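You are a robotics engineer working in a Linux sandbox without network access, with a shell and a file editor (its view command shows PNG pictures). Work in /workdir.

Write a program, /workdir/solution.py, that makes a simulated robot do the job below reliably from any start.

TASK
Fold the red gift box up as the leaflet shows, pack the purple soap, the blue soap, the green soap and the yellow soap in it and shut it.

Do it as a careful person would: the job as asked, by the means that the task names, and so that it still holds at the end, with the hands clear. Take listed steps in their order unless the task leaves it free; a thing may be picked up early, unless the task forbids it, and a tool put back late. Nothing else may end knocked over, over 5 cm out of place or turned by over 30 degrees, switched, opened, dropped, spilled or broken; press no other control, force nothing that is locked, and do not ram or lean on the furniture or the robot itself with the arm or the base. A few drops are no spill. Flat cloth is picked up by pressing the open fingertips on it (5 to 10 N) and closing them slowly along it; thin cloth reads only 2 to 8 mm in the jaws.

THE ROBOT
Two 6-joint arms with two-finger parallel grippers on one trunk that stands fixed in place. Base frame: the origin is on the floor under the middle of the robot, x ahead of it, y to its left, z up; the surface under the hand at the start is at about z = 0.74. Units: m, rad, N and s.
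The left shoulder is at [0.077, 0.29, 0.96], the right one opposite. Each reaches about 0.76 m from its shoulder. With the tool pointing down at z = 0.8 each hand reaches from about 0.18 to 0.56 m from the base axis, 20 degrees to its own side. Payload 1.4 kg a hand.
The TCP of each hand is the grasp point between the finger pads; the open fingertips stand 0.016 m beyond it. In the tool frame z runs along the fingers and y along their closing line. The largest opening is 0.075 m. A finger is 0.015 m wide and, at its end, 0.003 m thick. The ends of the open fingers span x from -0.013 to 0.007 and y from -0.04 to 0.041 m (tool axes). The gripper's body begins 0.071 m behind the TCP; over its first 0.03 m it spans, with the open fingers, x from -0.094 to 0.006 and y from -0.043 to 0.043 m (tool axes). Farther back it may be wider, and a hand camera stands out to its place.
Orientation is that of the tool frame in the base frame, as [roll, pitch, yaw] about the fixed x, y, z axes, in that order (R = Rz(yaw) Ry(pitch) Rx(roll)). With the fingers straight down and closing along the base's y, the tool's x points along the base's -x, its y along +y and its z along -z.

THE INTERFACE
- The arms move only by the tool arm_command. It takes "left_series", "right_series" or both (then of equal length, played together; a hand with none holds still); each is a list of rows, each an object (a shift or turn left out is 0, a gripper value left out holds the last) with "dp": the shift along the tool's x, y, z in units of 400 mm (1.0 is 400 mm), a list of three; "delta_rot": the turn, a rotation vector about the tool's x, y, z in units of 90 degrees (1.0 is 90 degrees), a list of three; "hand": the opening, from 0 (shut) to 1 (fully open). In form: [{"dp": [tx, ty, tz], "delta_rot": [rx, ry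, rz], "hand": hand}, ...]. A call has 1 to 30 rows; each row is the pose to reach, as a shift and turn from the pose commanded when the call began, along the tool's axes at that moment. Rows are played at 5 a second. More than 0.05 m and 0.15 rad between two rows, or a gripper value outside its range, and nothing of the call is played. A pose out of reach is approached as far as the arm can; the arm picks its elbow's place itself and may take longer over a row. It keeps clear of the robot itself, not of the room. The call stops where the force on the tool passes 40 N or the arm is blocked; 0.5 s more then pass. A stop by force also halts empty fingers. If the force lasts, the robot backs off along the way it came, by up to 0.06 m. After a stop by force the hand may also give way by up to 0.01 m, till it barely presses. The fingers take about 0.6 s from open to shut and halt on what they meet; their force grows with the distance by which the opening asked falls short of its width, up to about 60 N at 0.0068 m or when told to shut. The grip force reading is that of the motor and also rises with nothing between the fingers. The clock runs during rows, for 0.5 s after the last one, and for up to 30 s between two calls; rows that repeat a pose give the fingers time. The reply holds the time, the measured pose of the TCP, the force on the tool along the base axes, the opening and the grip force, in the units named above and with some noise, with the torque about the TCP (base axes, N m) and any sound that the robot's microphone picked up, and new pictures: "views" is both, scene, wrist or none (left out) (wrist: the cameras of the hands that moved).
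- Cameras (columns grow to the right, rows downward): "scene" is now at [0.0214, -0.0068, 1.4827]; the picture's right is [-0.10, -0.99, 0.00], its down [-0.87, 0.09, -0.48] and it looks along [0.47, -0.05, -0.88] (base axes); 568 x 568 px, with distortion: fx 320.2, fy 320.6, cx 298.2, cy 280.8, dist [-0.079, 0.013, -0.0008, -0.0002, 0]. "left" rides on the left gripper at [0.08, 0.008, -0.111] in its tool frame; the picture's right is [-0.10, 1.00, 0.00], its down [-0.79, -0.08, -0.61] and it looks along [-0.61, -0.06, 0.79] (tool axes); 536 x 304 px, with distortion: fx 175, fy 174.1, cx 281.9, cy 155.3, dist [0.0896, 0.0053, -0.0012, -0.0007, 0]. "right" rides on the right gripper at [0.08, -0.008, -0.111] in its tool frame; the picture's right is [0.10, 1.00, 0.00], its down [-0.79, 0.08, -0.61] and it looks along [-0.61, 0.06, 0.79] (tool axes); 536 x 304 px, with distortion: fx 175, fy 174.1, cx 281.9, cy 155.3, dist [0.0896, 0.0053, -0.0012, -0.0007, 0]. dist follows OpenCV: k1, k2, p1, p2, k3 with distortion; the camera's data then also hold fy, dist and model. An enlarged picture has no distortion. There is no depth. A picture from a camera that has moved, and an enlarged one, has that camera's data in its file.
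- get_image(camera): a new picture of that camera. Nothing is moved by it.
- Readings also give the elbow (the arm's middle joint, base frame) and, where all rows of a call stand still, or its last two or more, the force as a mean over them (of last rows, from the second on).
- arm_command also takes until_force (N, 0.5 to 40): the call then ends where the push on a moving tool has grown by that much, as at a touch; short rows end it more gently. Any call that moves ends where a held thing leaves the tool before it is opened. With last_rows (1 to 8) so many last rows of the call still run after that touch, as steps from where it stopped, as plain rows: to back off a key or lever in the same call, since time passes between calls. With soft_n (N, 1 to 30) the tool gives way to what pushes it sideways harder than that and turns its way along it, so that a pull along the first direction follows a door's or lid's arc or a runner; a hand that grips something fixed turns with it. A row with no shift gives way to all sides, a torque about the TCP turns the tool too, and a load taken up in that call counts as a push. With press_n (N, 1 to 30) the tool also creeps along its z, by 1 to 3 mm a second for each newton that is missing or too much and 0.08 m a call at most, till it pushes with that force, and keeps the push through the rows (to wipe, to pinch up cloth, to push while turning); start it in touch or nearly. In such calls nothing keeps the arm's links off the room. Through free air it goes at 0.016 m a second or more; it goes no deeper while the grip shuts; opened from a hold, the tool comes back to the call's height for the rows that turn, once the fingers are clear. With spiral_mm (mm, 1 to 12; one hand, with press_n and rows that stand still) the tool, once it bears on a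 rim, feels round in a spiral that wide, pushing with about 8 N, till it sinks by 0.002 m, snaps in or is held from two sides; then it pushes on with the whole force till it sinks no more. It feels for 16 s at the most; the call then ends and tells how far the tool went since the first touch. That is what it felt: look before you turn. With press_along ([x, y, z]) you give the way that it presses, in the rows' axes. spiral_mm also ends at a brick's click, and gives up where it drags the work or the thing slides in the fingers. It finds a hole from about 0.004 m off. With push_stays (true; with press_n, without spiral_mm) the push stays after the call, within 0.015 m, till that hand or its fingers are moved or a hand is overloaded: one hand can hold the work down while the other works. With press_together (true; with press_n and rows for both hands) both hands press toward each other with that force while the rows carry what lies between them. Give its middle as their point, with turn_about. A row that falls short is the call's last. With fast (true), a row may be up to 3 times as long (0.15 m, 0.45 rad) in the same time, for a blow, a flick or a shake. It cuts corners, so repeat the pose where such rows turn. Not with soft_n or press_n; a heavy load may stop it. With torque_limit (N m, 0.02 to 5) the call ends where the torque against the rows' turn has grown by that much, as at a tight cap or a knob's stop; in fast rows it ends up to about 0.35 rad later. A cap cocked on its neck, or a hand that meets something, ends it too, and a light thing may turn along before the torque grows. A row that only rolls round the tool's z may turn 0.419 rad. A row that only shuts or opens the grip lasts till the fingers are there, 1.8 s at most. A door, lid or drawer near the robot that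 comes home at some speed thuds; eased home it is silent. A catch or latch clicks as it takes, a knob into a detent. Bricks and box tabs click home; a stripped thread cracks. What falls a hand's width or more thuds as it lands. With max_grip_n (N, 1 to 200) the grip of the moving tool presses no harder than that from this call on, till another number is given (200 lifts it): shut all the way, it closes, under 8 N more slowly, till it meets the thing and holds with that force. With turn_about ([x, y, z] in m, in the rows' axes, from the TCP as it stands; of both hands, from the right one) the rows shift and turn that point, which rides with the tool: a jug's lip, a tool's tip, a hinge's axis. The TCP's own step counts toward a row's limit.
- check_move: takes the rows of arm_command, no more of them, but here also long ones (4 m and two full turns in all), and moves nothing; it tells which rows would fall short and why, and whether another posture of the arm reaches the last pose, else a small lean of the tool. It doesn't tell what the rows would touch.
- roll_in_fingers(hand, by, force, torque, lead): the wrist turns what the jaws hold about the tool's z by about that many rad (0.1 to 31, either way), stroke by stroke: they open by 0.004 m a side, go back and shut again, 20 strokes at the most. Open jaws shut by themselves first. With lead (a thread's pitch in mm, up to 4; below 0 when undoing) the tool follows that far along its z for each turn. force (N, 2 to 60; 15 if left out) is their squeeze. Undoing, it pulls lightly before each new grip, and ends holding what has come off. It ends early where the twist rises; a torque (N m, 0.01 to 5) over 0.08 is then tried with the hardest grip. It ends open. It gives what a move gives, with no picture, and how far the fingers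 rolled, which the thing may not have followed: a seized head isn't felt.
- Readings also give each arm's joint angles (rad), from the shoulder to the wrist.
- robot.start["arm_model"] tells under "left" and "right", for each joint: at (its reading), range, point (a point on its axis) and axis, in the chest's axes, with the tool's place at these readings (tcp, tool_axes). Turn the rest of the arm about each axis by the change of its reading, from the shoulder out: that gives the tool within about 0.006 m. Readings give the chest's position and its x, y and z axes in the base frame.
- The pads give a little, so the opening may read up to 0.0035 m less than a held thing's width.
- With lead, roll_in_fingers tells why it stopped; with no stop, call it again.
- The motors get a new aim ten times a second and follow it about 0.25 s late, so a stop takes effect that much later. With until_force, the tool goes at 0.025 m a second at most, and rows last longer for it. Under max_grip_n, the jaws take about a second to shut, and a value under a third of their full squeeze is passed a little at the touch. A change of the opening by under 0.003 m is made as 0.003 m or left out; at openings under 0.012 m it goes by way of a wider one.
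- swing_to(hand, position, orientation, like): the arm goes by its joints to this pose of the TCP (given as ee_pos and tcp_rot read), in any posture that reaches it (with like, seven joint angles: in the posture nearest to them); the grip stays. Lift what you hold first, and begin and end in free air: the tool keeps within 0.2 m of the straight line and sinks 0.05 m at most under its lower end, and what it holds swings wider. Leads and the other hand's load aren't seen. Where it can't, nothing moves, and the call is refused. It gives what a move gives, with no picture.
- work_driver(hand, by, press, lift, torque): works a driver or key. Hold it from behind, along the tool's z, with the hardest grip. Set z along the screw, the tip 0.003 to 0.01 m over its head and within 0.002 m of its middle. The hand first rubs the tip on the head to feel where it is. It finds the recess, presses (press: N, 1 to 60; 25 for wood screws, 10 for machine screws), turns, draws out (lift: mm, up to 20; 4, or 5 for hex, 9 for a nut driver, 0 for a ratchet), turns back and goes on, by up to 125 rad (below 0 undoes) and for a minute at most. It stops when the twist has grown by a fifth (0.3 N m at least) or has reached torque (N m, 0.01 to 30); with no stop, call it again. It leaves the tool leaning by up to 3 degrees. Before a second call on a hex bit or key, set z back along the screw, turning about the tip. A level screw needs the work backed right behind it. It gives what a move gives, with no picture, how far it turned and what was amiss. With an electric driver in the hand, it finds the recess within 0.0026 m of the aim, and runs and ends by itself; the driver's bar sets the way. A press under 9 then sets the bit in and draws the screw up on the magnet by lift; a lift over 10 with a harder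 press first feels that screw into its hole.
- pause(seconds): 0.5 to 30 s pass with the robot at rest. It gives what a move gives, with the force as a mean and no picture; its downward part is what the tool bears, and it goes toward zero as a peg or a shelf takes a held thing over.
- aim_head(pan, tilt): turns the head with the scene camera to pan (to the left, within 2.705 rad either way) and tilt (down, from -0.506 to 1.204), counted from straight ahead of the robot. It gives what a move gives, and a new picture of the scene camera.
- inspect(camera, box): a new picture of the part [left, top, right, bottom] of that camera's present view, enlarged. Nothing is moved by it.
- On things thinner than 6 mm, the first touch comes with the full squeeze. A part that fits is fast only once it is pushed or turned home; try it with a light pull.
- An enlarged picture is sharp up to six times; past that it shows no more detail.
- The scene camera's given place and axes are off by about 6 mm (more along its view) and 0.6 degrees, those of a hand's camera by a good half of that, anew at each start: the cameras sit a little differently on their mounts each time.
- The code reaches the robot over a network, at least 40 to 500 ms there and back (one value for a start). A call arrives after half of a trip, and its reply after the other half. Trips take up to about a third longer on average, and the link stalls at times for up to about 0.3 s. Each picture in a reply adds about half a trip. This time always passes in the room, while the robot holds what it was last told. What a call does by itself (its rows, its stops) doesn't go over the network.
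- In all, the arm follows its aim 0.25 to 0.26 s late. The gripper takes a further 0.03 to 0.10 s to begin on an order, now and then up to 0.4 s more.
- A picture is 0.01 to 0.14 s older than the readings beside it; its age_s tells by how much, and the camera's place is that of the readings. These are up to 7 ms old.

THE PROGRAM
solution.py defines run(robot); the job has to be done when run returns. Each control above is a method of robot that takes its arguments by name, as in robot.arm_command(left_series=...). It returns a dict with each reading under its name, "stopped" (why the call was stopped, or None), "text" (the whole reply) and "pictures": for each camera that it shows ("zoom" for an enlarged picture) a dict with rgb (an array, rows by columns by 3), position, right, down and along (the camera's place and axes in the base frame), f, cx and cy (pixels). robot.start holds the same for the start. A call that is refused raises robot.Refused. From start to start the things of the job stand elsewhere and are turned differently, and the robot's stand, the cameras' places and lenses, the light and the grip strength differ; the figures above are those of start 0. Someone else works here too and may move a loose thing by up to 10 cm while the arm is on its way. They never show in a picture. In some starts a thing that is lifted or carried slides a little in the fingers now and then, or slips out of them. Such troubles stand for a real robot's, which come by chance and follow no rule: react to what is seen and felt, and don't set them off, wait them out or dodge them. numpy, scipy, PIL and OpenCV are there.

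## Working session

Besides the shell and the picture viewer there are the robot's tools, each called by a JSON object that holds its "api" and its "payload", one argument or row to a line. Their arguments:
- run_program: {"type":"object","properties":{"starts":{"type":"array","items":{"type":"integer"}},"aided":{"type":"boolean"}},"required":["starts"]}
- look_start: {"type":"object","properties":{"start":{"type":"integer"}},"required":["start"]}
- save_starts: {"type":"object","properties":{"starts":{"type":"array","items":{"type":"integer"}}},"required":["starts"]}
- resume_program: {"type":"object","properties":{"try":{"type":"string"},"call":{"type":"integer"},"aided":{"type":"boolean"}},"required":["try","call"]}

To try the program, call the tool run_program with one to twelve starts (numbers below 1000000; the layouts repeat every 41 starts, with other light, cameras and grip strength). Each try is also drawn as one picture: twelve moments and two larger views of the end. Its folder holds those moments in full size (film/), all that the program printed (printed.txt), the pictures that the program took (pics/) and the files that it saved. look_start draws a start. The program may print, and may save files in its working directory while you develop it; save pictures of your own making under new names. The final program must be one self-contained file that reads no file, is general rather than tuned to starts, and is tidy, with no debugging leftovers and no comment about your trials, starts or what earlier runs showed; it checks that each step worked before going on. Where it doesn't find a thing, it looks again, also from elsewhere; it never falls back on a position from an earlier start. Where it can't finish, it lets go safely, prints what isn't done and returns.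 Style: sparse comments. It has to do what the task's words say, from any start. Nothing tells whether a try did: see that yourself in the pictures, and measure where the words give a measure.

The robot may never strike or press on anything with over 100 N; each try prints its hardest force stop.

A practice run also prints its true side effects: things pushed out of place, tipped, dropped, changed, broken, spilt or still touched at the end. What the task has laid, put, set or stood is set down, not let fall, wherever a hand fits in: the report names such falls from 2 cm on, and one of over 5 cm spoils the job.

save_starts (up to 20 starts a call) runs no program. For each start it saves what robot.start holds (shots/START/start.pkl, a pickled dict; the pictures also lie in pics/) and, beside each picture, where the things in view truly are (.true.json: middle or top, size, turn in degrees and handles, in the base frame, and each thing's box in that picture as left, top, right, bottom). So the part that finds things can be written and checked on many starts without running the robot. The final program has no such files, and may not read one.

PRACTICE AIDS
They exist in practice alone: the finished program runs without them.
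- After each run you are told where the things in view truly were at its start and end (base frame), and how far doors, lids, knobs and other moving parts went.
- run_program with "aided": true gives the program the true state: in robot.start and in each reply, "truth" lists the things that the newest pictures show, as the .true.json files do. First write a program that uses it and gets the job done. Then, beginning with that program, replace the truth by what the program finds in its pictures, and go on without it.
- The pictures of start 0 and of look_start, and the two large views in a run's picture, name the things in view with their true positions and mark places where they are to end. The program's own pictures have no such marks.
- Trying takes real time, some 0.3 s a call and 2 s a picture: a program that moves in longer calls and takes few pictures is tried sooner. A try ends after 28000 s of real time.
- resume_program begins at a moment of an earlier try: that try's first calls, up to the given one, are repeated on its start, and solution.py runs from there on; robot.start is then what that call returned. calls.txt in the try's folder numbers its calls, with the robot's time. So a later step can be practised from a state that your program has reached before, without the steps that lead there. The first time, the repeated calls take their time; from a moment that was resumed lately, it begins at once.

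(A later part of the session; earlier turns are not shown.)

```bash
cd /workdir && cat src/h_strokes.py
```

```text
# Strokes are laid out for a box at HOME, each for many ways of holding the hand at once.
LEVEL, EVERY_WAY = EX + EY, EX + EY + UP


class Path:
    def __init__(self, liking, line=0):
        self.liking, self.line = liking, line + 0 * liking
        self.poses, self.loads, self.openings, self.boxes = [], [], [], []
        self.marks, self.steered, self.grips = {}, {}, {}

    def add(self, T, opening, box, force=(0, 0, 0), at=None, mark=None, times=1, steer=None, grip=None):
        """A pose, with the force that the hand is to exert there at the given point.
        Along the axes given by steer, the force is then adjusted till the hand is there."""
        tip = T[:, :3, 3]
        force = force + 0 * tip
        if grip:
            self.grips[len(self.poses)] = grip
        self.poses += [T] * times
        self.loads += [np.c_[force, np.cross((tip if at is None else at) - tip, force)]] * times
        self.openings += [opening] * times
        self.boxes += [box] * times
        if mark:
            self.marks[len(self.poses)] = mark
        if steer is not None:
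            self.steered[len(self.poses)] = steer

    def stack(self):
        self.poses, self.loads = np.stack(self.poses, 1), np.stack(self.loads, 1)
        self.openings = np.array(self.openings)
        return self

    def finish(self, moving, most, rng, allowed=True):
        """Drops the ways in which the hand would run into the table or the box."""
        self.stack()
        self.spare = np.where(allowed, 99.0, -1.0) + 0 * self.liking
        for i in spaced(len(self.boxes), 12):
            left = self.spare > 0
            P = hand_spheres(self.poses[left, i], self.openings[i])
            spare = off_things(P, [TOP] + self.boxes[i].blocks(moving), True) / MM
            self.spare[left] = np.minimum(self.spare[left], spare * 3)
        keep = rng.permutation(np.flatnonzero(self.spare > 0))[:most]
        for name in ("poses", "loads", "spare", "liking", "line"):
            setattr(self, name, getattr(self, name)[keep])
        self.keys = key_steps(self.poses[:20], self.loads[:20]) if len(keep) else []
        return self


def spaced(n, most):
    return np.unique(np.linspace(0, n - 1, most).round().astype(int))


def key_steps(poses, loads):
    """The few steps that differ most from each other."""
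    look = np.concatenate([poses[..., :3, 3], poses[..., :3, 2] * 0.2, poses[..., :3, 0] * 0.1, loads[..., :3] * 0.003], -1)
    unlike = np.linalg.norm(look[:, :, None] - look[:, None], axis=-1).mean(0)
    keys = list(np.unravel_index(np.argmax(unlike), unlike.shape))
    while len(keys) < 6 and unlike[keys].min(0).max() > 0.025:
        keys.append(np.argmax(unlike[keys].min(0)))
    return keys


class Job:
    """What one hand does to some panels while the other holds the box, and how they should stand after it."""

    def __init__(self, work, helper, moving, after):
        self.work, self.helper, self.moving, self.after = work, helper, moving, after
        self.keys = np.union1d(work.keys, helper.keys).astype(int)
        self.corners = np.concatenate([work.boxes[i].corners() for i in spaced(len(work.boxes), 8)])


def leaning(rng, count, most):
    way, yaw = rng.uniform(0, 2 * np.pi, (2, count))
    lean = most * DEG * np.sqrt(rng.uniform(0, 1, count))
    return frame(np.c_[np.sin(lean) * np.cos(way), np.sin(lean) * np.sin(way), -np.cos(lean)],
                 np.c_[np.cos(yaw), np.sin(yaw), 0 * yaw])


def lean_of(R):
    return np.arccos(np.clip(-R[..., 2, 2], -1, 1)) / DEG


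def astride(out, lean, tilt, flip):
    """A hand whose jaws close across a crease: its axes, the way to its outer finger, the way down its pads
    and the offset from the lowest corner of the fingertips to their middle."""
    lean = (lean + 0 * tilt)[:, None] * DEG
    down, across = -(UP * np.cos(lean) + out * np.sin(lean)), out * np.cos(lean) - UP * np.sin(lean)
    R = frame(down, flip[:, None] * np.cross(UP, out)) @ turn(tilt[:, None] * DEG * EY)
    return R, across, down, -down * 0.007 * np.abs(np.sin(tilt * DEG))[:, None]


def finger_edges():
    up = np.arange(0, 67, 3.0)
    thick = np.interp(up, [0, 15, 30, 48, 66], [3, 6, 12, 20, 27])
    straight, slanted = 7 + up / 33, -7 - np.interp(up, [0, 15, 30, 66], [0, 14, 29, 62])
    return MM * np.concatenate([np.c_[x, y * thick, -up] for x, y in ((straight, 0), (straight, 1), (slanted, 0), (slanted, 0.8))])


ONE_FINGER = finger_edges()
SHUT_FINGERS = np.r_[ONE_FINGER, ONE_FINGER * [1, -1, 1]]


def against(box, name, T, points):
    """Brings the hand along the panel's normal until it touches the outer face. Returns poses and contacts."""
    F, (middle, half) = box.frames[name], EXTENT[name]
    local = inv(F) @ T
    P = points @ np.swapaxes(local[:, :3, :3], 1, 2) + local[:, None, :3, 3]
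    height = np.where((np.abs(P[..., :2] - middle[:2, 3]) < half[:2]).all(-1), P[..., 2], P[..., 2] - 0.03)
    contact = P[np.arange(len(P)), np.argmax(height, 1)]
    depth = contact[:, 2:] + HALF_CARD
    return shifted(T, -depth * F[:3, 2]), apply(F, contact - depth * UP)


def pin(work, low, high, press, rng, across=EX):
    """Shut fingertips that hold the card on the table against the other hand's push."""
    R = leaning(rng, 1600, 55)
    spot = np.c_[rng.uniform(low, high, (len(R), 2)) * MM, np.full(len(R), TABLE + 2 * HALF_CARD)]
    T = pose(spot + UP * (np.abs(R[:, 2, :2]) @ [0.007, 0.003])[:, None], R)
    path = Path(-lean_of(R) / 20, spot @ across)
    pushes = work.loads[:, :, :3].mean(0) * LEVEL
    felt = next((row for row, mark in work.marks.items() if mark == "table"), min(work.steered))
    for i, (box, push) in enumerate(zip(work.boxes, pushes)):
        early = min(i, 1.7 * (len(pushes) - 1 - i))
        height, force = np.interp(early, [0, 1, 2, 3], [0.04, 0.012, 0.003, 0]), np.interp(early, [2, 3, 5], [0, 5, press])
        force = min(force, np.interp(i, [felt - 1, felt + 2], [6, press]))
        path.add(shifted(T, height * UP), 0, box, -force * UP - push * max(0, 1 - 6 / (np.linalg.norm(push) + 1e-6)))
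    return path.finish((), 450, rng)


TILTS = (-40, -30, -20, -10, 0, 10, 20, 30, 40)


def seat(path, T, opening, box, out, at, squeeze, feels):
    """Brings the outer fingertip down beside a panel, feels for the table, and slides it against the edge."""
    outside = shifted(T, 0.007 * out)
    path.add(shifted(outside, 0.04 * UP + 0.008 * out), opening, box, times=1 if path.poses else 3)
    path.add(shifted(outside, 0.012 * UP + 0.002 * out), opening, box)
    path.add(shifted(outside, 0.005 * UP), opening, box, steer=EVERY_WAY)
    for force in feels:
        path.add(outside, opening, box, -force * UP, at, "table", 2)
    for down, inward in ((5, 0.5), (4, 1), (3, 1.1)):
        path.add(T, opening, box, -down * UP * bool(feels) - inward * squeeze * out, at)


def prise(path, box, name, edge_on_panel, out, tilt, flip):
    """A flat panel is too stiff for friction alone. So the inner fingertip bears on the card beside it,
    the jaws squeeze its edge, and the hand rolls it up."""
    edge = apply(box.but({name: 0}).frames[name], edge_on_panel)
    span = edge_on_panel[0, 0] + 0.018
    heel = edge - span * out + 2 * HALF_CARD * UP

    def held(outer, lean, opening):
        R, across, _, rise = astride(out, lean, tilt, flip)
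        return pose(outer - across * opening / 2 + rise, R)

    def row(T, opening, X, on_heel, on_edge, **more):
        down = on_heel + on_edge
        path.add(T, opening, X, -down * UP - 8 * out, heel + (edge - heel) * on_edge / down, **more)

    seat(path, held(edge, 7, span), span, box, out, edge, 8, (4, 13))
    row(held(edge, 4.8, span), span, box, 3, 4)
    row(held(edge, 2.6, span), span, box, 7, 4, mark="press")
    row(held(edge, 2.6, span), span, box, 17, 3, mark="press")
    row(held(edge, 2.6, span), span - 0.012, box, 17, 3, mark="press", times=10, grip=13)
    for angle in (0.5, 3, 7, 12, 17, 22, 27):
        X = box.but({name: angle})
        outer = apply(X.frames[name], edge_on_panel)
        line = (outer - heel)[0]
        T = held(outer, -np.arctan2(line[2], line @ out) / DEG, np.linalg.norm(line))
        row(T, span - 0.012, X, 19, -min(6, angle / 2.5), mark="press" if angle == 12 else None)
    T = held(outer + 0.006 * out, -8, span + 0.006)
    path.add(T, span + 0.008, X, times=2, grip=200)
    path.add(shifted(T, 0.015 * UP + 0.004 * out), span + 0.008, box)


def lever(box, names, length, passes, moment, leans, alongs, rng, finish):
    """The outer pad, pressed against a panel's free edge, lifts it by friction and folds it over."""
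    name, out = names[-1], np.cross(box.frames[names[0]][:3, 1], UP)
    flip, which, tilt, along = every((1, -1), range(len(leans)), TILTS, alongs)
    first, last = np.array(leans, float)[which.astype(int)].T
    edge_on_panel = MM * np.c_[length + 0 * along, along, -1.5 + 0 * along]
    line = apply(box.frames[name], edge_on_panel) @ np.cross(UP, out)
    path = Path(-np.abs(first - 12) / 6 - np.abs(tilt) / 14 - np.abs(along - np.mean(alongs)) / 40, line)
    if len(names) == 1 and box.angles[name] < 9:
        prise(path, box, name, edge_on_panel, out, tilt, flip)
    for angles in passes:
        start, top, final = sum(angles[0]), max(sum(angles[-1]), 100), angles is passes[-1]
        squeeze, steps = np.interp(start, [0, 7, 40], [9, 7, 2]), []
        for state in angles:
            X, angle = box.but(zip(names, state)), sum(state)
            F = X.frames[name]
            R, across, down, rise = astride(out, first + (last - first) * max(0, angle - 60) / (top - 60), tilt, flip)
            opening = np.interp(angle, [30, 80], [0.05, 0.03])
            edge = apply(F, edge_on_panel)
            if not steps:
                below = min(0.014, edge[0, 2] - TABLE)
            depth = np.interp(angle - start, [25, 60], [below, 0.012]) if final else below
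            on_edge = (across @ F[:3, 0] > 0)[:, None]
            tip = edge + depth * np.where(on_edge, down, -F[:3, 0])
            at = np.where(on_edge, edge, tip)
            push = moment(angle) / ((at - F[:3, 3]) @ F[:3, :1]) * min(1, (angle - start) / (14 + 0.5 * start))
            force = push * F[:3, 2] - np.interp(angle - start, [20, 60], [squeeze, 1 if final else squeeze]) * F[:3, 0]
            steps.append((pose(tip - across * opening / 2 + rise, R), opening, X, force, at))
        T, opening, X, _, at = steps[0]
        seat(path, T, opening, X, out, at, squeeze, (4, 13) if start < 3 else (5,) if below < 0.014 else ())
        for down in (2, 0.6):
            path.add(T, opening, X, -down * UP - 1.1 * squeeze * out, at)
        check = start < 30
        for state, step in zip(angles[1:], steps[1:]):
            if check and sum(state) >= start + 21:
                path.add(*step, "held", steer=UP)
                check = False
            elif final and sum(state) > start + 30:
                path.add(*step, "deepest" if state is angles[-1] else None, steer=EVERY_WAY)
            else:
                path.add(*step)
        for T, opening, X, _, _ in steps[::-1][:finish if final else 2]:
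            path.add(T, opening, X)
    path.add(shifted(T, 0.025 * UP + 0.008 * out), opening, X)
    path.add(shifted(T, 0.045 * UP + 0.012 * out), opening, X, times=3)
    return path.finish(names, 250, rng)


def rising(start, goal):
    start = start if start >= 9 else 7
    early = [start + a for a in (0, 2, 5, 9, 15, 21, 28, 35) if start + a < goal and (start < 30 or a % 15 == 0)]
    return [(a,) for a in early + [a for a in (55, 70, 85, 100, 114, 127, 138, 148, 162) if early[-1] + 5 < a < goal - 5] + [goal]]


LEANS = (15, 0), (8, 0), (8, -10)


def fold_side(box, name, rng):
    def moment(angle):
        return np.interp(angle, [25, 60, 130, 138, 146, 155], [0.26, 0.13, 0.2, 0.36, 0.55, 0.62])

    work = lever(box, [name], 48.2, [rising(box.angles[name], 157)], moment, LEANS, (-35, 0, 35), rng, 7)
    after = {name: 86, "front ear" + name[-1]: -32, "back ear" + name[-1]: -32}
    return Job(work, pin(work, (-40, -55), (40, 55), 19, rng, box.frames[name][:3, 1]), [name], after)


def fold_wing(box, name, rng):
    def moment(angle):
        return np.interp(angle, [25, 60, 160, 172], [0.22, 0.12, 0.2, 0.35])

    alongs = np.sign(FLAT[name][1, 1]) * np.array([-8, 14, 36])
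    work = lever(box, [name], 40, [rising(box.angles[name], 172)], moment, LEANS, alongs, rng, 7)
    return Job(work, pin(work, (-45, 190), (45, 275), 19, rng, box.frames[name][:3, 1]), [name], {name: 96})


def fold_flap(box, name, rng):
    def moment(angle):
        return np.interp(angle, [25, 60], [0.22, 0.12])

    work = lever(box, [name], 38.8, [rising(box.angles[name], 122)], moment, LEANS, (-30, 0, 30), rng, 4)
    return Job(work, pin(work, (-50, 145), (50, 240), 19, rng, -EX), [name], {name: 68})


def raise_front(box, name, rng):
    names = ["front", "rim", "inner"]
    way = np.array([(0, 0, 0), (1, 1, 1), (2, 2, 2), (4, 4, 4), (8, 8, 7), (12, 13, 10), (18, 20, 12), (27, 26, 12),
                    (40, 32, 11), (55, 36, 10), (70, 38, 10), (82, 38, 10)], float)
    now = np.array([box.angles[n] for n in names])
    fade = np.linspace(1, 0, len(way))[:, None]
    passes = [way[:6], way + fade * 2] if now.sum() < 12 else [way + fade * now]
    work = lever(box, names, 44.6, passes, lambda angle: 0.12, ((15, 0), (8, 0), (8, -15)), (-18, 0, 18), rng, 4)
    return Job(work, pin(work, (-42, -10), (42, 70), 19, rng), names, {"front": 40, "rim": 15, "inner": 2})


def roll_front(box, name, rng):
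    """The inner finger rolls the wall's top over the ears; then both fingers take the double wall."""
    names = ["front", "rim", "inner"]
    flip, lean, tilt, along = every((1, -1), (-8, 0, 10), TILTS, (-25, 0, 25))
    path = Path(-np.abs(lean) / 8 - np.abs(tilt) / 12 - np.abs(along) / 25)
    front, rim, inner = (box.angles[n] for n in names)
    way = [(front, rim, inner, 60, 0), ((front + 88) / 2, rim + 4, inner + 2, 60, 1), (89, max(rim + 8, 25), 7, 60, 2),
           (90, max(rim + 8, 50), 12, 60, 4), (90, 72, 14, 60, 5), (90, 88, 16, 54, 6), (90, 90, 32, 45, 6),
           (90, 90, 48, 35, 6), (90, 90, 62, 26, 0), (90, 90, 76, 17, 0)]
    for *state, opening, push in way:
        X, opening = box.but(zip(names, state)), opening * MM
        F = X.frames["inner"]
        R, across, _, rise = astride(-EY, lean * np.interp(sum(state[1:]), [90, 160], [1, 0]), tilt, flip)
        T = pose(apply(F, MM * np.c_[34 + 0 * along, along, 0 * along]) + across * opening / 2 + rise, R)
        inward = np.c_[np.ones(len(R)), -np.sign(dot(R[..., 1], across)), np.ones(len(R))]
        T, at = against(X, "inner", T, (ONE_FINGER + EY * opening / 2) * inward[:, None])
        if not path.poses:
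            path.add(shifted(T, 0.04 * UP - 0.02 * EY), opening, X, times=3)
            path.add(shifted(T, -0.015 * EY), opening, X, times=2, steer=EVERY_WAY)
        path.add(T, opening, X, push * F[:3, 2], at, "rolled" if opening < 0.02 else None)
    X = box.but(zip(names, (90, 90, 90)))
    T = pose(X.point(0, -83.2, 21) + along[:, None] * MM * F[:3, 1] + rise, R)
    path.add(T, 0, X, times=7, grip=9)
    for depth, press in ((0.002, 4), (0.005, 8), (0.008, 10), (0.009, 10)):
        path.add(shifted(T, -depth * UP), 0, X, -press * UP, mark="latch" if depth > 0.008 else None)
    for height in (-0.005, -0.005, -0.005, 0.02, 0.05, 0.05, 0.05):
        path.add(shifted(T, height * UP), 0.03, X, grip=200 if height == 0.02 else None)
    work = path.finish(names + ["front ear+", "front ear-"], 250, rng)
    helper = pin(work, (-65, 10), (65, 70), 20, rng, 0 * EX)
    return Job(work, helper, names, {"front": 89.4, "rim": 85, "inner": 94, "front ear+": 90, "front ear-": 90,
                                     "side+": 89, "side-": 89})


def fold_ear(box, name, rng):
    """Shut fingers sweep an ear round. Until the sides are locked they must touch it low down."""
    front = name.startswith("front")
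    goal, height = (145, -0.01) if front else (176, 0.004)
    first = leaning(rng, 12000 if front else 900, 50)
    swing = rng.normal(0, [0.2, 0.2, 0.7], (len(first), 3)) * (rng.uniform(size=(len(first), 1)) < 0.7)
    path, low = Path(-np.linalg.norm(swing, axis=1)), True
    start = box.angles[name]
    steps = []
    for share in np.linspace(0, 1, 15):
        angle = start + (goal - start) * share
        X = box.but({name: angle})
        F = X.frames[name]
        R = turn(swing * (share - 0.5)) @ first
        T, at = against(X, name, pose(apply(F, [0.044, height * np.sign(F[2, 1]), 0]), R), SHUT_FINGERS)
        push = np.interp(angle, [130, 175], [1.6, 3]) * min(1, (angle - start) / 20)
        steps.append((T, 0, X, push * F[:3, 2], at))
        low = low & ((at - F[:3, 3]) @ F[:3, 0] > 0.028) & ((at[:, 2] < TABLE + 0.03) | (not front) | (angle > 50))
    path.liking -= lean_of(first) / 25 + (at[:, 2] - TABLE) * (70 if front else 0)
    outside = shifted(steps[0][0], -0.009 * box.frames[name][:3, 2])
    for up in (0.05, 0.03, 0.012, 0.004, 0):
        path.add(shifted(outside, up * UP), 0, box, steer=None if up else EVERY_WAY)
    for i, step in enumerate(steps):
        path.add(*step, "deepest" if step is steps[-1] else None, steer=LEVEL if i > 6 and i % 2 == 0 else None)
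    for (T, _, X, _, _), up in zip(steps[-2::-1], (0, 0, 0, 0.005, 0.02, 0.05)):
        path.add(shifted(T, up * UP), 0, X, times=3 if up == 0.05 else 1)
    work = path.finish([name], 250, rng, low)
    return Job(work, pin(work, (-65, -60), (65, 60), 12, rng, 0 * EX), [name], {name: 77 if front else 96})


def raise_back(box, name, rng):
    """The outer pad lifts the lid by its flap and swings it up, and the back wall with it."""
    names = ["back", "lid", "flap"]
    flip, first, tilt, along = every((1, -1), (32, 24), TILTS, (-30, 0, 30))
    path = Path((first - 32) / 4 - np.abs(tilt) / 14 - np.abs(along) / 30, -along * MM)
    back, lid = box.angles["back"], box.angles["lid"]
    start, steps = back + lid, []
    for gain in [g for g in (0, 4, 10, 18, 27, 36, 46, 57, 68, 79, 90, 100, 110, 118) if g == 0 or start + g <= 118]:
        X = box.but({"back": back + 0.57 * gain, "lid": lid + 0.43 * gain})
        F, angle = X.frames["lid"], start + gain
        R, across, down, rise = astride(EY, first + np.interp(angle, [60, 110], [0, -6]), tilt, flip)
        edge = apply(F, MM * np.c_[164.5 + 0 * along, along, -1.5 + 0 * along])
        depth = max(np.interp(angle, [30, 68], [0, 0.025]), min(0.02, 0.2 * np.sin(start * DEG)))
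        on_edge = (across @ F[:3, 0] > 0)[:, None]
        tip = edge + depth * np.where(on_edge, down, -F[:3, 0])
        force = 1.4 * min(1, gain / 14) * F[:3, 2] - np.interp(angle, [30, 60], [5, 0]) * F[:3, 0]
        steps.append((pose(tip - across * 0.036 + rise, R), 0.072, X, force, np.where(on_edge, edge, tip)))
        if gain == 0:
            slide = down
    T, opening, X, force, at = steps[0]
    for up in (0.06, 0.03, 0.012, 0.008, 0.005):
        path.add(shifted(T, 0.008 * EY - up * slide), opening, X, steer=EVERY_WAY if up == 0.005 else None)
    feel = 5 * UP * (start < 5)
    path.add(shifted(T, 0.007 * EY), opening, X, -feel, at, "table" if feel.any() else None, 2)
    for share in (0.5, 1.1):
        path.add(T, opening, X, share * force - feel, at)
    for step in steps[1:]:
        path.add(*step)
    for T, opening, X, _, _ in [s for s in steps[::-1] if s[2].angles["back"] + s[2].angles["lid"] > 52]:
        path.add(T, opening, X)
    path.add(shifted(T, 0.025 * EY + 0.02 * UP), opening, X)
    path.add(shifted(T, 0.035 * EY + 0.06 * UP), opening, X, times=2)
    work = path.finish(names, 250, rng)
    return Job(work, pin(work, (-50, -55), (50, 40), 14, rng, -EX), names, {"back": 32, "lid": 28})


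def shut_lid(box, name, rng):
    """One hand stands the back wall up and bears down on the lid with a finger on each.
    The other backs the front wall and then guides the flap in behind it."""
    names = ["back", "lid", "flap"]
    flip, first, tilt, along = every((1, -1), (56, 48), TILTS, (-20, 0, 20))
    work = Path((first - 56) / 4 - np.abs(tilt) / 14 - np.abs(along) / 15)
    back, lid = min(box.angles["back"], 60), min(box.angles["lid"], 50)
    side = MM * np.c_[0 * along, along, 0 * along]

    def fork(back, lid, at, lean, opening, push, hold=0, mark=None, away=0):
        X = box.but({"back": back, "lid": lid})
        F = X.frames["lid"]
        R, across, down, rise = astride(EY, lean, tilt, flip)
        upper = apply(F, side + [at * MM, 0, -0.003])
        T = pose(upper + across * (opening / 2 + 3) * MM + rise + away, R)
        force = push * (F[:3, 2] + 0.3 * F[:3, 0] * (80 < back and at < 62))
        work.add(T, opening * MM, X, force, upper, mark)
        work.loads[-1] = work.loads[-1] + np.c_[-hold * EY + 0 * upper, np.cross(across * opening * MM / 2, -hold * EY)]

    def wrapped(lid, moment, hold, **more):
        below, tips = 0.024, 0.075
        at = np.sqrt(tips ** 2 - (below * np.cos((90 - lid) * DEG)) ** 2) - below * np.sin((90 - lid) * DEG) - 0.003
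        lean = np.arcsin((below + 0.003 + at * np.sin((90 - lid) * DEG)) / tips) / DEG
        fork(90, lid, at / MM, lean, 72, moment / at, hold, **more)

    for away in (0.07 * EY + 0.025 * UP, 0.04 * EY + 0.01 * UP, 0.012 * EY):
        fork(back, lid, 10, first, 0, 0, away=away)
    for share, at, opening in ((0, 10, 0), (0.2, 10, 0), (0.4, 12, 15), (0.6, 15, 35), (0.8, 19, 55), (1, 24, 72)):
        fork(back + (90 - back) * share, lid + (max(lid + 4, 42) - lid) * share, at, first + (48 - first) * share,
             opening, 4.5 * share ** 0.5)
    for lid, at in ((49, 36), (53, 48), (56, 58)):
        fork(90, lid, at, 48, 72, 2.6)
    wrapped(61, 0.15, 1)
    wrapped(66, 0.18, 1.5, mark="ajar")
    backing = len(work.poses)
    for hold in (0, 0, 0, 0, 0, 1, 2, 2):
        wrapped(67, 0.18, hold)
    for lid, moment in ((72, 0.2), (78, 0.25), (84, 0.3), (88, 0.35)):
        wrapped(lid, moment, 2)
    for moment in (0.35, 0.35, 0.45, 0.55, 0.55):
        wrapped(90, moment, 1)
    for away in (0, 0.01 * EY + 0.01 * UP, 0.02 * EY + 0.05 * UP):
        wrapped(90, 0, 0, away=away)

    horn = leaning(rng, 6000, 48)
    P = SHUT_FINGERS @ np.swapaxes(horn, 1, 2)
    P -= P[..., 2].min(1)[:, None, None] * UP
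    lead = [np.where(np.abs(P[..., 2] - z) < 0.004, P[..., 1], -1).max(1) for z in (0.003, 0.02, 0.038)]
    upright = np.all([(-0.2 < slope) & (slope < 0.02) for slope in np.diff(lead, axis=0) / 0.0175], 0)
    horn, lead = horn[upright], lead[0][upright]
    stop = turn([25 * DEG, 0, 0]) @ horn
    helper = Path(-np.abs(np.arcsin(horn[:, 0, 2])) * 4)

    def guide(R, y, z, push=0):
        P = SHUT_FINGERS[SHUT_FINGERS[:, 2] == 0] @ np.swapaxes(R, 1, 2)
        tip = box.point(0, y, z) - np.c_[np.zeros(len(R)), P[..., 1].max(1), P[..., 2].min(1)]
        helper.add(pose(tip, R), 0, work.boxes[len(helper.poses)], push * EY)

    for y, z in ((-115, 50), (-100, 34), (-90, 32)):
        guide(stop, y, z)
    while len(helper.poses) < backing:
        guide(stop, -88.5, 32, -0.8 * work.loads[len(helper.poses)][0, 1])
    guide(stop, -105, 36)
    guide(stop, -120, 54)
    for y, push in ((-122, 0), (-108, 0), (-95, 0), (-84, 1)) + ((-74, 1.5),) * 6:
        guide(horn, y, 53, push)
    for y, z in ((-88, 55), (-108, 60)):
        guide(horn, y, z)
    while len(helper.poses) < len(work.poses):
        guide(horn, -120, 70)
    return Job(work.finish(names, 250, rng), helper.finish(["flap", "lid"], 350, rng), names,
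               {"back": 87.5, "lid": 94, "flap": 86})


STAGES = [(fold_side, ("side+", "side-")), (fold_ear, ("front ear+", "front ear-")), (raise_front, ("front",)),
          (roll_front, ("inner",)), (fold_ear, ("back ear+", "back ear-")), (fold_wing, ("wing+", "wing-")),
          (fold_flap, ("flap",)), (raise_back, ("back",)), (shut_lid, ("lid",))]
```

```bash
cd /workdir && cat src/k_fold.py src/l_soap.py src/m_main.py
```

```text
class Stroke:
    """Plays one way of a path for each hand; the first hand leads. The readings tell how far its soft arm lags,
    and its force is adjusted to that."""

    def __init__(self, rig, place, *parts):
        self.rig, (self.hand, self.work, _) = rig, parts[0]
        self.helpers = [who for who, _, _ in parts[1:]]
        self.poses = {who: place @ path.poses[way] for who, path, way in parts}
        self.loads = {who: loads_at(place, path.loads[way]) for who, path, way in parts}
        self.openings = {who: path.openings for who, path, _ in parts}
        self.done, self.extra, self.grip = 1, np.zeros(3), 200

    def get_set(self):
        for who in self.helpers + [self.hand]:
            if not self.rig.travel(who, self.poses[who][0], self.openings[who][0]):
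                raise Stopped

    def miss(self):
        return (self.poses[self.hand][self.done - 1] - self.rig.where(self.hand))[:3, 3]

    def advance(self, end):
        pushing = self.loads[self.hand].any(1)
        lasting = np.cumprod(pushing[self.done:end])[:, None]
        rows = {}
        for who in self.poses:
            poses, loads, openings = (v[who][self.done:end] for v in (self.poses, self.loads, self.openings))
            extra = self.extra * lasting * (1 if who == self.hand else -LEVEL)
            rows[who] = list(zip(self.rig.loaded(who, poses, loads[:, :3] + extra, loads[:, 3:]), openings))
        self.grip = self.work.grips.get(self.done, self.grip)
        if not self.rig.play(rows, max_grip_n=self.grip):
            raise Stopped
        self.done, self.extra = end, self.extra * lasting[-1]
        for who in self.helpers:
            self.bear(who)

    def bear(self, hand):
        """Lifts or lowers a hand a little that doesn't bear down as hard as it should."""
        wanted = -self.loads[hand][self.done - 1, 2]
        excess = self.rig.reply[hand + "_force"][2] - wanted - 2
        if wanted > 3:
            self.rig.trim[hand] += UP * (excess - np.clip(excess, -2, 2)) / 4500

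    def steer(self, tolerance):
        end, axes = self.done, self.work.steered[self.done]
        push = self.loads[self.hand][end - 1, :3] * axes
        for attempt in range(4):
            miss = self.miss() * axes
            if push.any():
                self.extra += 0.8 * self.rig.force_for(self.hand, self.poses[self.hand][end - 1], miss)
                self.extra *= 12 / max(12, np.linalg.norm(self.extra))
            else:
                self.rig.trim[self.hand] = np.clip(self.rig.trim[self.hand] + 0.8 * miss, -0.015, 0.015)
            if attempt == 3 or (miss @ unit(push) if push.any() else 2 * np.linalg.norm(miss)) < tolerance:
                return
            self.done -= 1
            self.advance(end)

    def play(self):
        work = self.work
        while self.done < len(work.boxes):
            self.advance(min(stop for stop in (*work.marks, *work.steered, *work.grips, len(work.boxes)) if stop > self.done))
            mark = work.marks.get(self.done)
            if mark == "table":
                self.poses[self.hand] = shifted(self.poses[self.hand], -np.clip(self.miss()[2], -0.008, 0.008) * UP)
            if mark == "press":
                self.bear(self.hand)
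            if mark == "held" and np.linalg.norm(self.miss()[:2]) > 0.016:
                raise Stopped
            if self.done in work.steered:
                self.steer(0.002 if mark == "deepest" else 0.008)


def perform(rig, job, hand, way, helpers_way):
    """Plays a job with both hands, unless the box has moved by the time they are ready."""
    stroke = Stroke(rig, rig.box.place, (hand, job.work, way), (OTHER[hand], job.helper, helpers_way))
    try:
        stroke.get_set()
        if box_still_there(rig):
            stroke.play()
            rig.box = rig.box.but(job.after)
    except Stopped:
        rig.back_off(hand, OTHER[hand])


def slide(rig, hand, start, shift, press):
    """Shut fingertips press on a flat thing and draw it along the table."""
    path, drag, end = Path(np.zeros(1)), 0.4 * press * unit(shift), shifted(start, shift)

    def row(T, height=0, force=(0, 0, 0), **more):
        path.add(shifted(T, height * UP)[None], 0, None, force, **more)

    row(start, 0.03)
    row(start, 0.012)
    row(start, 0.005, steer=EVERY_WAY)
    row(start, 0, -0.4 * press * UP, mark="press", times=2)
    row(start, 0, -press * UP, mark="press")
    for i, T in enumerate(between(start, end, 0.012)):
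        row(T, 0, drag - press * UP, mark="press" if i % 4 == 3 else None)
    row(end, 0, drag - press * UP, mark="deepest", steer=LEVEL)
    row(end, 0, -press * UP)
    for height in (0, 0.015, 0.04):
        row(end, height)
    stroke = Stroke(rig, np.eye(4), (hand, path.stack(), 0))
    try:
        stroke.get_set()
        stroke.play()
    except Stopped:
        rig.back_off(hand)
    rig.stand_aside(hand)


def resting(points, R):
    """Poses in which the lowest corner of the shut fingertips just touches these points."""
    return pose(points + UP * (np.abs(R[:, 2, :2]) @ [0.007, 0.003])[:, None], R)


def drag_blank(rig, goal):
    shift = goal[:3, 3] - rig.box.place[:3, 3]
    spots = rig.rng.uniform(-1, 1, (800, 1)) * 0.04 * unit(shift) + rig.box.point(0, 0, 3)
    poses = resting(spots, leaning(rig.rng, len(spots), 45))
    options = []
    for hand in SIDE:
        merit = np.minimum(*(rig.merit(hand, shifted(poses, d), 0, touching=True) for d in (0 * shift, shift)))
        value = np.minimum(merit, 12) - lean_of(poses) / 8
        options.append((value.max(), hand, np.argmax(value)))
    _, hand, k = max(options)
    slide(rig, hand, poses[k], shift, 11)
    rig.box = rig.box.but(T=goal @ HOME)


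def ways_between(start, goal):
    """Ways for the box to slide: straight, or with the turn made earlier or later."""
    d = gap(start, goal)
    n = int(max(np.linalg.norm(d[:3]) / 0.02, abs(d[5]) / 0.07)) + 4
    t = np.linspace(0, 1, n)
    return [pose(start[:3, 3] + np.outer(shift, d[:3]), turn(np.outer(spin, d[3:])) @ start[:3, :3])
            for shift, spin in ((t, t), (t, t ** 3), (t ** 3, t), (t ** 0.4, t ** 4), (t ** 4, t ** 0.4))]


def way_for_box(room, box, goal, soaps):
    """The clearest of those ways and its clearance."""
    rim = rim_of(box.but(T=HOME))
    blocks = room.fixtures + ROBOT_BLOCKS[1:] + list(soaps)
    ways = ways_between(box.place, goal)
    spare = [min(0.015, distances(np.array([apply(T, rim) for T in way[1:]]), blocks).min()) for way in ways]
    return ways[np.argmax(spare)], max(spare)


def wall_grips(box):
    """Ways to take the box at HOME by an upright wall."""
    grips, likings = [], []
    flip, tilt, along = every((1, -1), TILTS, (-0.04, 0, 0.04))
    for name in ("side+", "side-", "front") if box.angles["inner"] > 70 else ("side+", "side-"):
        if 55 < box.angles[name] < 110:
            F = box.but(T=HOME).frames[name]
            R = frame(-F[:3, 0], flip[:, None] * F[:3, 1]) @ turn(tilt[:, None] * DEG * EY)
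            height = 0.027 + 0.007 * np.abs(np.sin(tilt * DEG))
            grips.append(pose(apply(F, np.c_[height, along, 0 * along + 0.0034 * (name == "front")]), R))
            likings.append(-np.abs(tilt) / 15 - np.abs(along) * 20)
    return np.concatenate(grips), np.concatenate(likings)


def tow_box(rig, goal):
    """Takes the box by a wall and slides it as far toward the goal as one hand can."""
    way = way_for_box(rig.room, rig.box, goal, rig.room.soap_blocks())[0]
    grips, liking = wall_grips(rig.box)
    options = []
    for hand in SIDE:
        merit = rig.merit(hand, shifted(way[0] @ grips, 0.04 * UP), 0.03)
        for n, place in enumerate(way):
            box = rig.box.but(T=place @ HOME)
            merit = np.minimum(merit, rig.merit(hand, place @ grips, 0.025, box, touching=True) + 3)
            value = np.where(merit > 2, np.minimum(merit, 10) + liking + 40 * n / len(way), -99)
            options.append((value.max(), hand, np.argmax(value), n))
    value, hand, k, n = max(options)
    if value < -90 or n < 1:
        raise Failed("no hand can move the box")
    first, last = way[0] @ grips[k], way[n] @ grips[k]
    rig.travel(hand, shifted(first, 0.04 * UP), 0.025)
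    if box_still_there(rig):
        rows = [shifted(first, 0.02 * UP), first, first] + [(first, 0)] * 3 + list(way[1:n + 1] @ grips[k])
        rows += [last] * 2 + [(last, 0.022)] * 3 + [shifted(last, 0.02 * UP), shifted(last, 0.045 * UP)]
        if not rig.play({hand: rows}):
            rig.back_off(hand)
        rig.box = rig.box.but(T=way[n] @ HOME)
    rig.stand_aside(hand)


def move_box(rig, goal):
    for attempt in range(4):
        (tow_box if can_turn(rig.box) else drag_blank)(rig, goal)
        see_box(rig)
        d = gap(rig.box.place, goal)
        if np.linalg.norm(d[:2]) < 0.012 and (abs(d[5]) < 4 * DEG or not can_turn(rig.box)):
            return


def nominal_jobs():
    box, jobs = Box(HOME), {}
    for make, names in STAGES:
        for name in names:
            jobs[name] = make(box, name, np.random.default_rng(0))
            box = box.but(jobs[name].after)
    return jobs


def plan_places(rig, jobs):
    """Goes through all jobs in thought, as if the soaps were not there. Gives each job's place
    and the points that the box and the fingers will pass."""
    box, places, passed, names = rig.box, {}, [], list(jobs)
    while names:
        pair = [name for name in names[:2] if name[:-1] == names[0][:-1]]
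        ways = {name: best_way(rig, jobs[name], box.place, thorough=True) for name in pair}
        name = next((name for name in pair if ways[name][0] >= GOOD), None)
        if name is None:
            name = names[0]
            place = find_place(rig, [jobs[name] for name in names], box)
            if place is None:
                raise Failed(f"there is no place on the table where the {name} can be folded")
            passed += [apply(T, rim_of(box.but(T=HOME))) for T in way_for_box(rig.room, box, place, ())[0]]
            box = box.but(T=place @ HOME)
            ways[name] = best_way(rig, jobs[name], place, thorough=True)
        job, (_, _, way, helpers_way) = jobs[name], ways[name]
        for path, k in ((job.work, way), (job.helper, helpers_way)):
            P = hand_spheres(box.place @ path.poses[k], path.openings).reshape(-1, 3)
            passed.append(P[P[:, 2] < TABLE + 0.04])
        passed.append(rim_of(box))
        places[name], box = box.place, box.but(job.after)
        names.remove(name)
    passed = np.concatenate(passed)
    return places, passed[passed[:, 2] < TABLE + 0.04]
SPOTS = [(x, y) for y in (42, -25) for x in (-40, 40)]
OPEN_FOR_SOAP, SHUT_ON_SOAP, OFF_SOAP = 0.07, 0.03, 0.055


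def soap_grips():
    """Poses of a hand in a soap's axes; the jaws close across its width."""
    flip, tilt, along = every((0, 180), range(-49, 50, 7), (-0.013, 0, 0.013))
    R = turn(flip[:, None] * DEG * UP) @ turn(tilt[:, None] * DEG * EY) @ np.diag([-1.0, 1, -1])
    height = -0.005 + 0.007 * np.abs(np.sin(tilt * DEG))
    return pose(np.c_[along, 0 * along, height], R), -np.abs(tilt) / 14 - np.abs(along) * 100


def stances(T, rolls, pitches=(0,)):
    """A soap at T, also tipped a little with one edge still down."""
    roll, pitch = every(rolls, pitches) * DEG
    R = turn(roll[:, None] * EX) @ turn(pitch[:, None] * EY)
    return T @ pose(UP * (np.abs(R[:, 2]) @ SOAP / 2 - SOAP[2] / 2)[:, None], R), -(np.abs(roll) + np.abs(pitch)) * 12


def soap_points(T):
    return apply(T, every((-0.5, -0.17, 0.17, 0.5), (-0.5, 0, 0.5), (-0.5,)).T * SOAP)


def carry_way(rig, name, hand, first, last, grip):
    """The hand's poses from above the soap to above its goal, as low as is clear; or None."""
    arm = rig.arm[hand]
    ends = arm.solve(np.array([first, last]))
    poses = arm.at(np.linspace(*ends, int(np.abs(ends[1] - ends[0]).max() / 0.1 + np.linalg.norm(gap(first, last)[:3]) / 0.025) + 3))
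    under = np.array([soap_points(T) for T in poses @ inv(grip)])
    poses, under = shifted(poses, UP * (TABLE - under[..., 2].min(1))[:, None]), under - UP * (under[..., 2].min(1) - TABLE)[:, None, None]
    blocks = rig.box.blocks() + rig.room.soap_blocks([name]) + rig.room.fixtures
    heights = np.full(len(poses), np.inf)
    for height in (0.085, 0.064, 0.036, 0.015):
        clear = distances(under + height * UP, blocks).min(1) > 0.012 + 0.013 * (under[..., 2].min(1) + height < TABLE + 0.03)
        clear &= rig.merit(hand, shifted(poses, height * UP), SOAP[1], without=[name]) > 1
        heights[clear] = height
    if np.isinf(heights).any():
        return None
    heights = np.max([np.pad(heights, 2, "edge")[i:i + len(heights)] for i in range(5)], 0)
    return shifted(poses, heights[:, None] * UP)


def plan_carry(rig, name, goals, likings):
    """The best way to take a soap to one of these poses: the hand, its poses on the way and the goal."""
    grips, liking = soap_grips()
    starts, start_liking = stances(rig.room.soaps[name], (0, -11, 11))
    options = []
    for hand in SIDE:
        merit = rig.merit(hand, starts[:, None] @ grips, OPEN_FOR_SOAP, without=[name], touching=True)
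        value = np.where(merit > 0, np.minimum(merit, 8) + start_liking[:, None] + liking, -99)
        for g in np.argsort(-value.max(0))[:max(12, 3000 // len(goals))]:
            s = np.argmax(value[:, g])
            if value[s, g] < -90:
                break
            merit = rig.merit(hand, goals @ grips[g], OFF_SOAP, without=[name], touching=True)
            total = np.where(merit > 0, np.minimum(merit, 8) + likings + value[s, g], -99)
            options += [(total[k], hand, g, s, k) for k in np.argsort(-total)[:2] if total[k] > -90]
    for _, hand, g, s, k in sorted(options, reverse=True)[:25]:
        first, last = starts[s] @ grips[g], goals[k] @ grips[g]
        way = carry_way(rig, name, hand, first, last, grips[g])
        if way is not None:
            return hand, first, way, last, goals[k]
    return None


def carry(rig, name, hand, first, way, last, goal):
    def holding():
        return SOAP[1] - 0.007 < rig.width(hand) < SOAP[1] + 0.008

    rig.travel(hand, shifted(first, 0.05 * UP), OPEN_FOR_SOAP)
    offset = soap_offset(rig, name, hand)
    if offset is not None:
        first = offset @ first
        down = between(shifted(first, 0.05 * UP), first, 0.015) + [first] + [(first, SHUT_ON_SOAP)] * 4
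        across = between(first, way[0], 0.015) + list(way[1:])
        lower = between(way[-1], shifted(last, 0.001 * UP), 0.012) + [last]
        if all(rig.play({hand: rows}) and holding() for rows in (down, across, lower)):
            rig.play({hand: [(last, OFF_SOAP)] * 4 + between(last, shifted(last, 0.07 * UP), 0.02)})
            rig.room.soaps[name] = level(goal, TABLE + 2 * HALF_CARD * in_tray(rig.box, goal))
        else:
            if holding():
                rig.move(hand, shifted(rig.where(hand), -0.08 * UP), step=0.008, until_force=12)
            rig.back_off(hand)
    rig.stand_aside(hand)
    see_soaps(rig)


def packed(box, T):
    """Whether a soap lies flat in the tray and leaves room for the wings and the flap."""
    P = apply(inv(box.T), soap_points(T)) / MM
    return np.abs(P[:, 0]).max() < 82 and P[:, 1].min() > -64 and P[:, 1].max() < 83 and P[:, 2].max() < 8


def table_spots(rig, name, passed):
    """Poses on the table that are clear of the other soaps and of these points."""
    room = rig.room
    middle = apply(inv(room.edge), [0.4, 0, 0])[1]
    depth, along, yaw = every(np.arange(0.045, 0.42, 0.025), middle + np.arange(-0.7, 0.7, 0.025), np.arange(0, 180, 30) * DEG)
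    P = apply(room.edge, np.c_[depth, along, 0 * depth + SOAP[2] / 2])
    reach = np.min([np.hypot(P[:, 0] - 0.06, P[:, 1] - y) for y in (-0.3, 0.3)], 0)
    near = (reach < 0.66) & (P[:, 0] > 0.26) & (distances(P, room.fixtures) > 0.08) & (room.depth(P) > 0.044)
    spots = pose(P[near], turn(yaw[near, None] * UP))
    P = np.array([soap_points(T) for T in spots])
    clear = cKDTree(passed[:, :2]).query(P[..., :2], distance_upper_bound=0.1)[0].min(1) > 0.022
    clear &= distances(P, room.soap_blocks([name])).min(1) > 0.028
    return spots[clear], reach[near][clear]


def set_down_elsewhere(rig, name, passed, toward):
    """Takes a soap to a free spot that is easy to reach and near the given point."""
    spots, reach = table_spots(rig, name, passed)
    liking = -np.maximum(reach - 0.48, 0) * 40 - np.linalg.norm(spots[:, :2, 3] - toward[:2], axis=1) * 15
    best = np.argsort(-liking)[:120]
    goals = np.concatenate([spots[best], spots[best] @ pose(R=turn(np.pi * UP))])
    plan = plan_carry(rig, name, goals, np.tile(liking[best], 2)) if len(best) else None
    if plan:
        carry(rig, name, *plan)
    return bool(plan)


def draw_nearer(rig, name):
    """Draws a soap that no hand can take hold of toward the robot."""
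    T, room = rig.room.soaps[name], rig.room
    R = leaning(rig.rng, 4000, 68)
    poses = resting(T[:3, 3] + UP * SOAP[2] / 2 + np.zeros((len(R), 3)), R)
    blocks = rig.box.blocks() + room.soap_blocks([name]) + room.fixtures
    options = []
    for hand in SIDE:
        merit = rig.merit(hand, poses, 0, touching=True)
        ways = np.argsort(-merit)[:60]
        shoulder = unit([0.06 - T[0, 3], 0.3 * SIDE[hand] - T[1, 3], 0])
        for angle, length in every(np.arange(-60, 61, 15) * DEG, (0.03, 0.06, 0.09, 0.12)).T:
            shift = length * turn(angle * UP) @ shoulder
            P = soap_points(T) + UP * 0.003 + np.linspace(0.3, 1, 6)[:, None, None] * shift
            if distances(P, blocks).min() > 0.012 and room.depth(T[:3, 3] + shift) > 0.05:
                both = np.minimum(merit[ways], rig.merit(hand, shifted(poses[ways], shift), 0, touching=True))
                if both.max() > 0:
                    options.append((min(both.max(), 8) + shift @ shoulder * 100, hand, ways[np.argmax(both)], tuple(shift)))
    if not options:
        return False
    _, hand, k, shift = max(options)
    slide(rig, hand, poses[k], np.array(shift), 7)
    room.soaps[name] = shifted(T, shift)
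    see_soaps(rig)
    return True


def clear_the_table(rig, passed, toward):
    """Moves the soaps that lie where the box or the fingers will pass."""
    for _ in range(16):
        tree = cKDTree(passed[:, :2])
        names = [name for name, T in rig.room.soaps.items() if tree.query(soap_points(T)[:, :2])[0].min() < 0.012]
        names.sort(key=lambda name: rig.room.soaps[name][0, 3])
        if not (any(set_down_elsewhere(rig, name, passed, toward) for name in names)
                or any(draw_nearer(rig, name) for name in names)):
            return


def free_spots(rig, name):
    """Poses in the tray that are clear of the other soaps, with how much they are liked."""
    box, goals, likings = rig.box, [], []
    for (x, y), flip in itertools.product(SPOTS, (0, np.pi)):
        T = pose(box.point(x, y, 3) + UP * SOAP[2] / 2, box.T[:3, :3] @ turn(flip * UP))
        if distances(soap_points(T) + 0.005 * UP, rig.room.soap_blocks([name])).min() > 0.002:
            poses, liking = stances(T, (0, -12, 12), (0, -9, 9, -18, 18))
            goals.append(poses)
            likings.append(liking)
    return (np.concatenate(goals), np.concatenate(likings)) if goals else None


def pack_one(rig, name):
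    spots = free_spots(rig, name)
    plan = spots and plan_carry(rig, name, *spots)
    if plan:
        carry(rig, name, *plan)
    return bool(plan)


def pack(rig):
    for _ in range(24):
        see_box(rig)
        names = [name for name, T in rig.room.soaps.items() if not packed(rig.box, T)]
        if not names:
            return
        names.sort(key=lambda name: np.linalg.norm(rig.room.soaps[name][:2, 3] - rig.box.T[:2, 3]))
        rim = rim_of(rig.box)
        around = np.r_[rim[rim[:, 2] < TABLE + 0.06], apply(rig.box.T, every(*[np.arange(-0.1, 0.11, 0.02)] * 2, (0,)).T)]
        if not (any(pack_one(rig, name) for name in names)
                or any(set_down_elsewhere(rig, name, around, rig.box.T[:3, 3]) for name in names)
                or any(draw_nearer(rig, name) for name in names)):
            break
    raise Failed("the soaps are not all in the box")


ENOUGH = {"side": 80, "front ear": 68, "front": 22, "back ear": 89, "wing": 88, "flap": 52}
MAKERS = {name: make for make, names in STAGES for name in names}


def folded(rig, name, tries):
    angles = rig.box.angles
    if name == "inner":
        return rig.clicks >= 2 and angles["rim"] + angles["inner"] > 160
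    if name == "back":
        return angles["back"] > 22
    if name == "lid":
        return angles["back"] > 80 and angles["back"] + angles["lid"] > 173
    return angles[name] >= ENOUGH[name.rstrip("+-")] - 3 * tries


def get_ready(rig, name, jobs, places, tries=0):
    """Moves the box if the job can't be done well where it is. Returns the job and the way to do it."""
    for attempt in range(4):
        job = MAKERS[name](rig.box.but(T=HOME), name, np.random.default_rng(tries))
        job.work.liking += rig.rng.normal(0, min(tries, 2), len(job.work.liking))
        soaps = rig.room.soap_blocks([n for n, T in rig.room.soaps.items() if in_tray(rig.box, T)])
        score, *way = best_way(rig, job, rig.box.place, soaps, True)
        if score >= GOOD - 4 * attempt and way[0]:
            return job, way

        def allowed(place):
            return way_for_box(rig.room, rig.box, place, soaps)[1] > 0.003

        place = places[name]
        if attempt or not allowed(place) or best_way(rig, job, place, soaps, True)[0] < GOOD - 2:
            later = list(jobs)[list(jobs).index(name) + 1:]
            place = find_place(rig, [job] + [jobs[n] for n in later], rig.box, soaps, allowed)
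        if place is not None:
            move_box(rig, place)
    raise Failed(f"there is no way to fold the {name}")


def fold(rig, names, jobs, places):
    tries = dict.fromkeys(names, 0)
    for name in names:
        while not folded(rig, name, tries[name]):
            if tries[name] == 5:
                raise Failed(f"the {name} does not stay folded")
            job, way = get_ready(rig, name, jobs, places, tries[name])
            tries[name] += 1
            earlier = {name: rig.box.angles[name] for name in job.after}
            perform(rig, job, *way)
            look(rig, earlier)


def do_the_job(rig):
    survey(rig)
    look(rig)
    for hand in SIDE:
        calibrate(rig, hand)
    jobs = nominal_jobs()
    places, passed = plan_places(rig, jobs)
    clear_the_table(rig, passed, places["lid"][:3, 3])
    fold(rig, list(places)[:-1], jobs, places)
    get_ready(rig, "lid", jobs, places)
    pack(rig)
    fold(rig, ["lid"], jobs, places)


def run(robot):
    rig = Rig(robot)
    try:
        do_the_job(rig)
        print("The box is folded, packed and shut.")
    except (Failed, robot.Refused) as trouble:
        print(f"Not done: {trouble}.")
        rig.back_off(*SIDE)
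```

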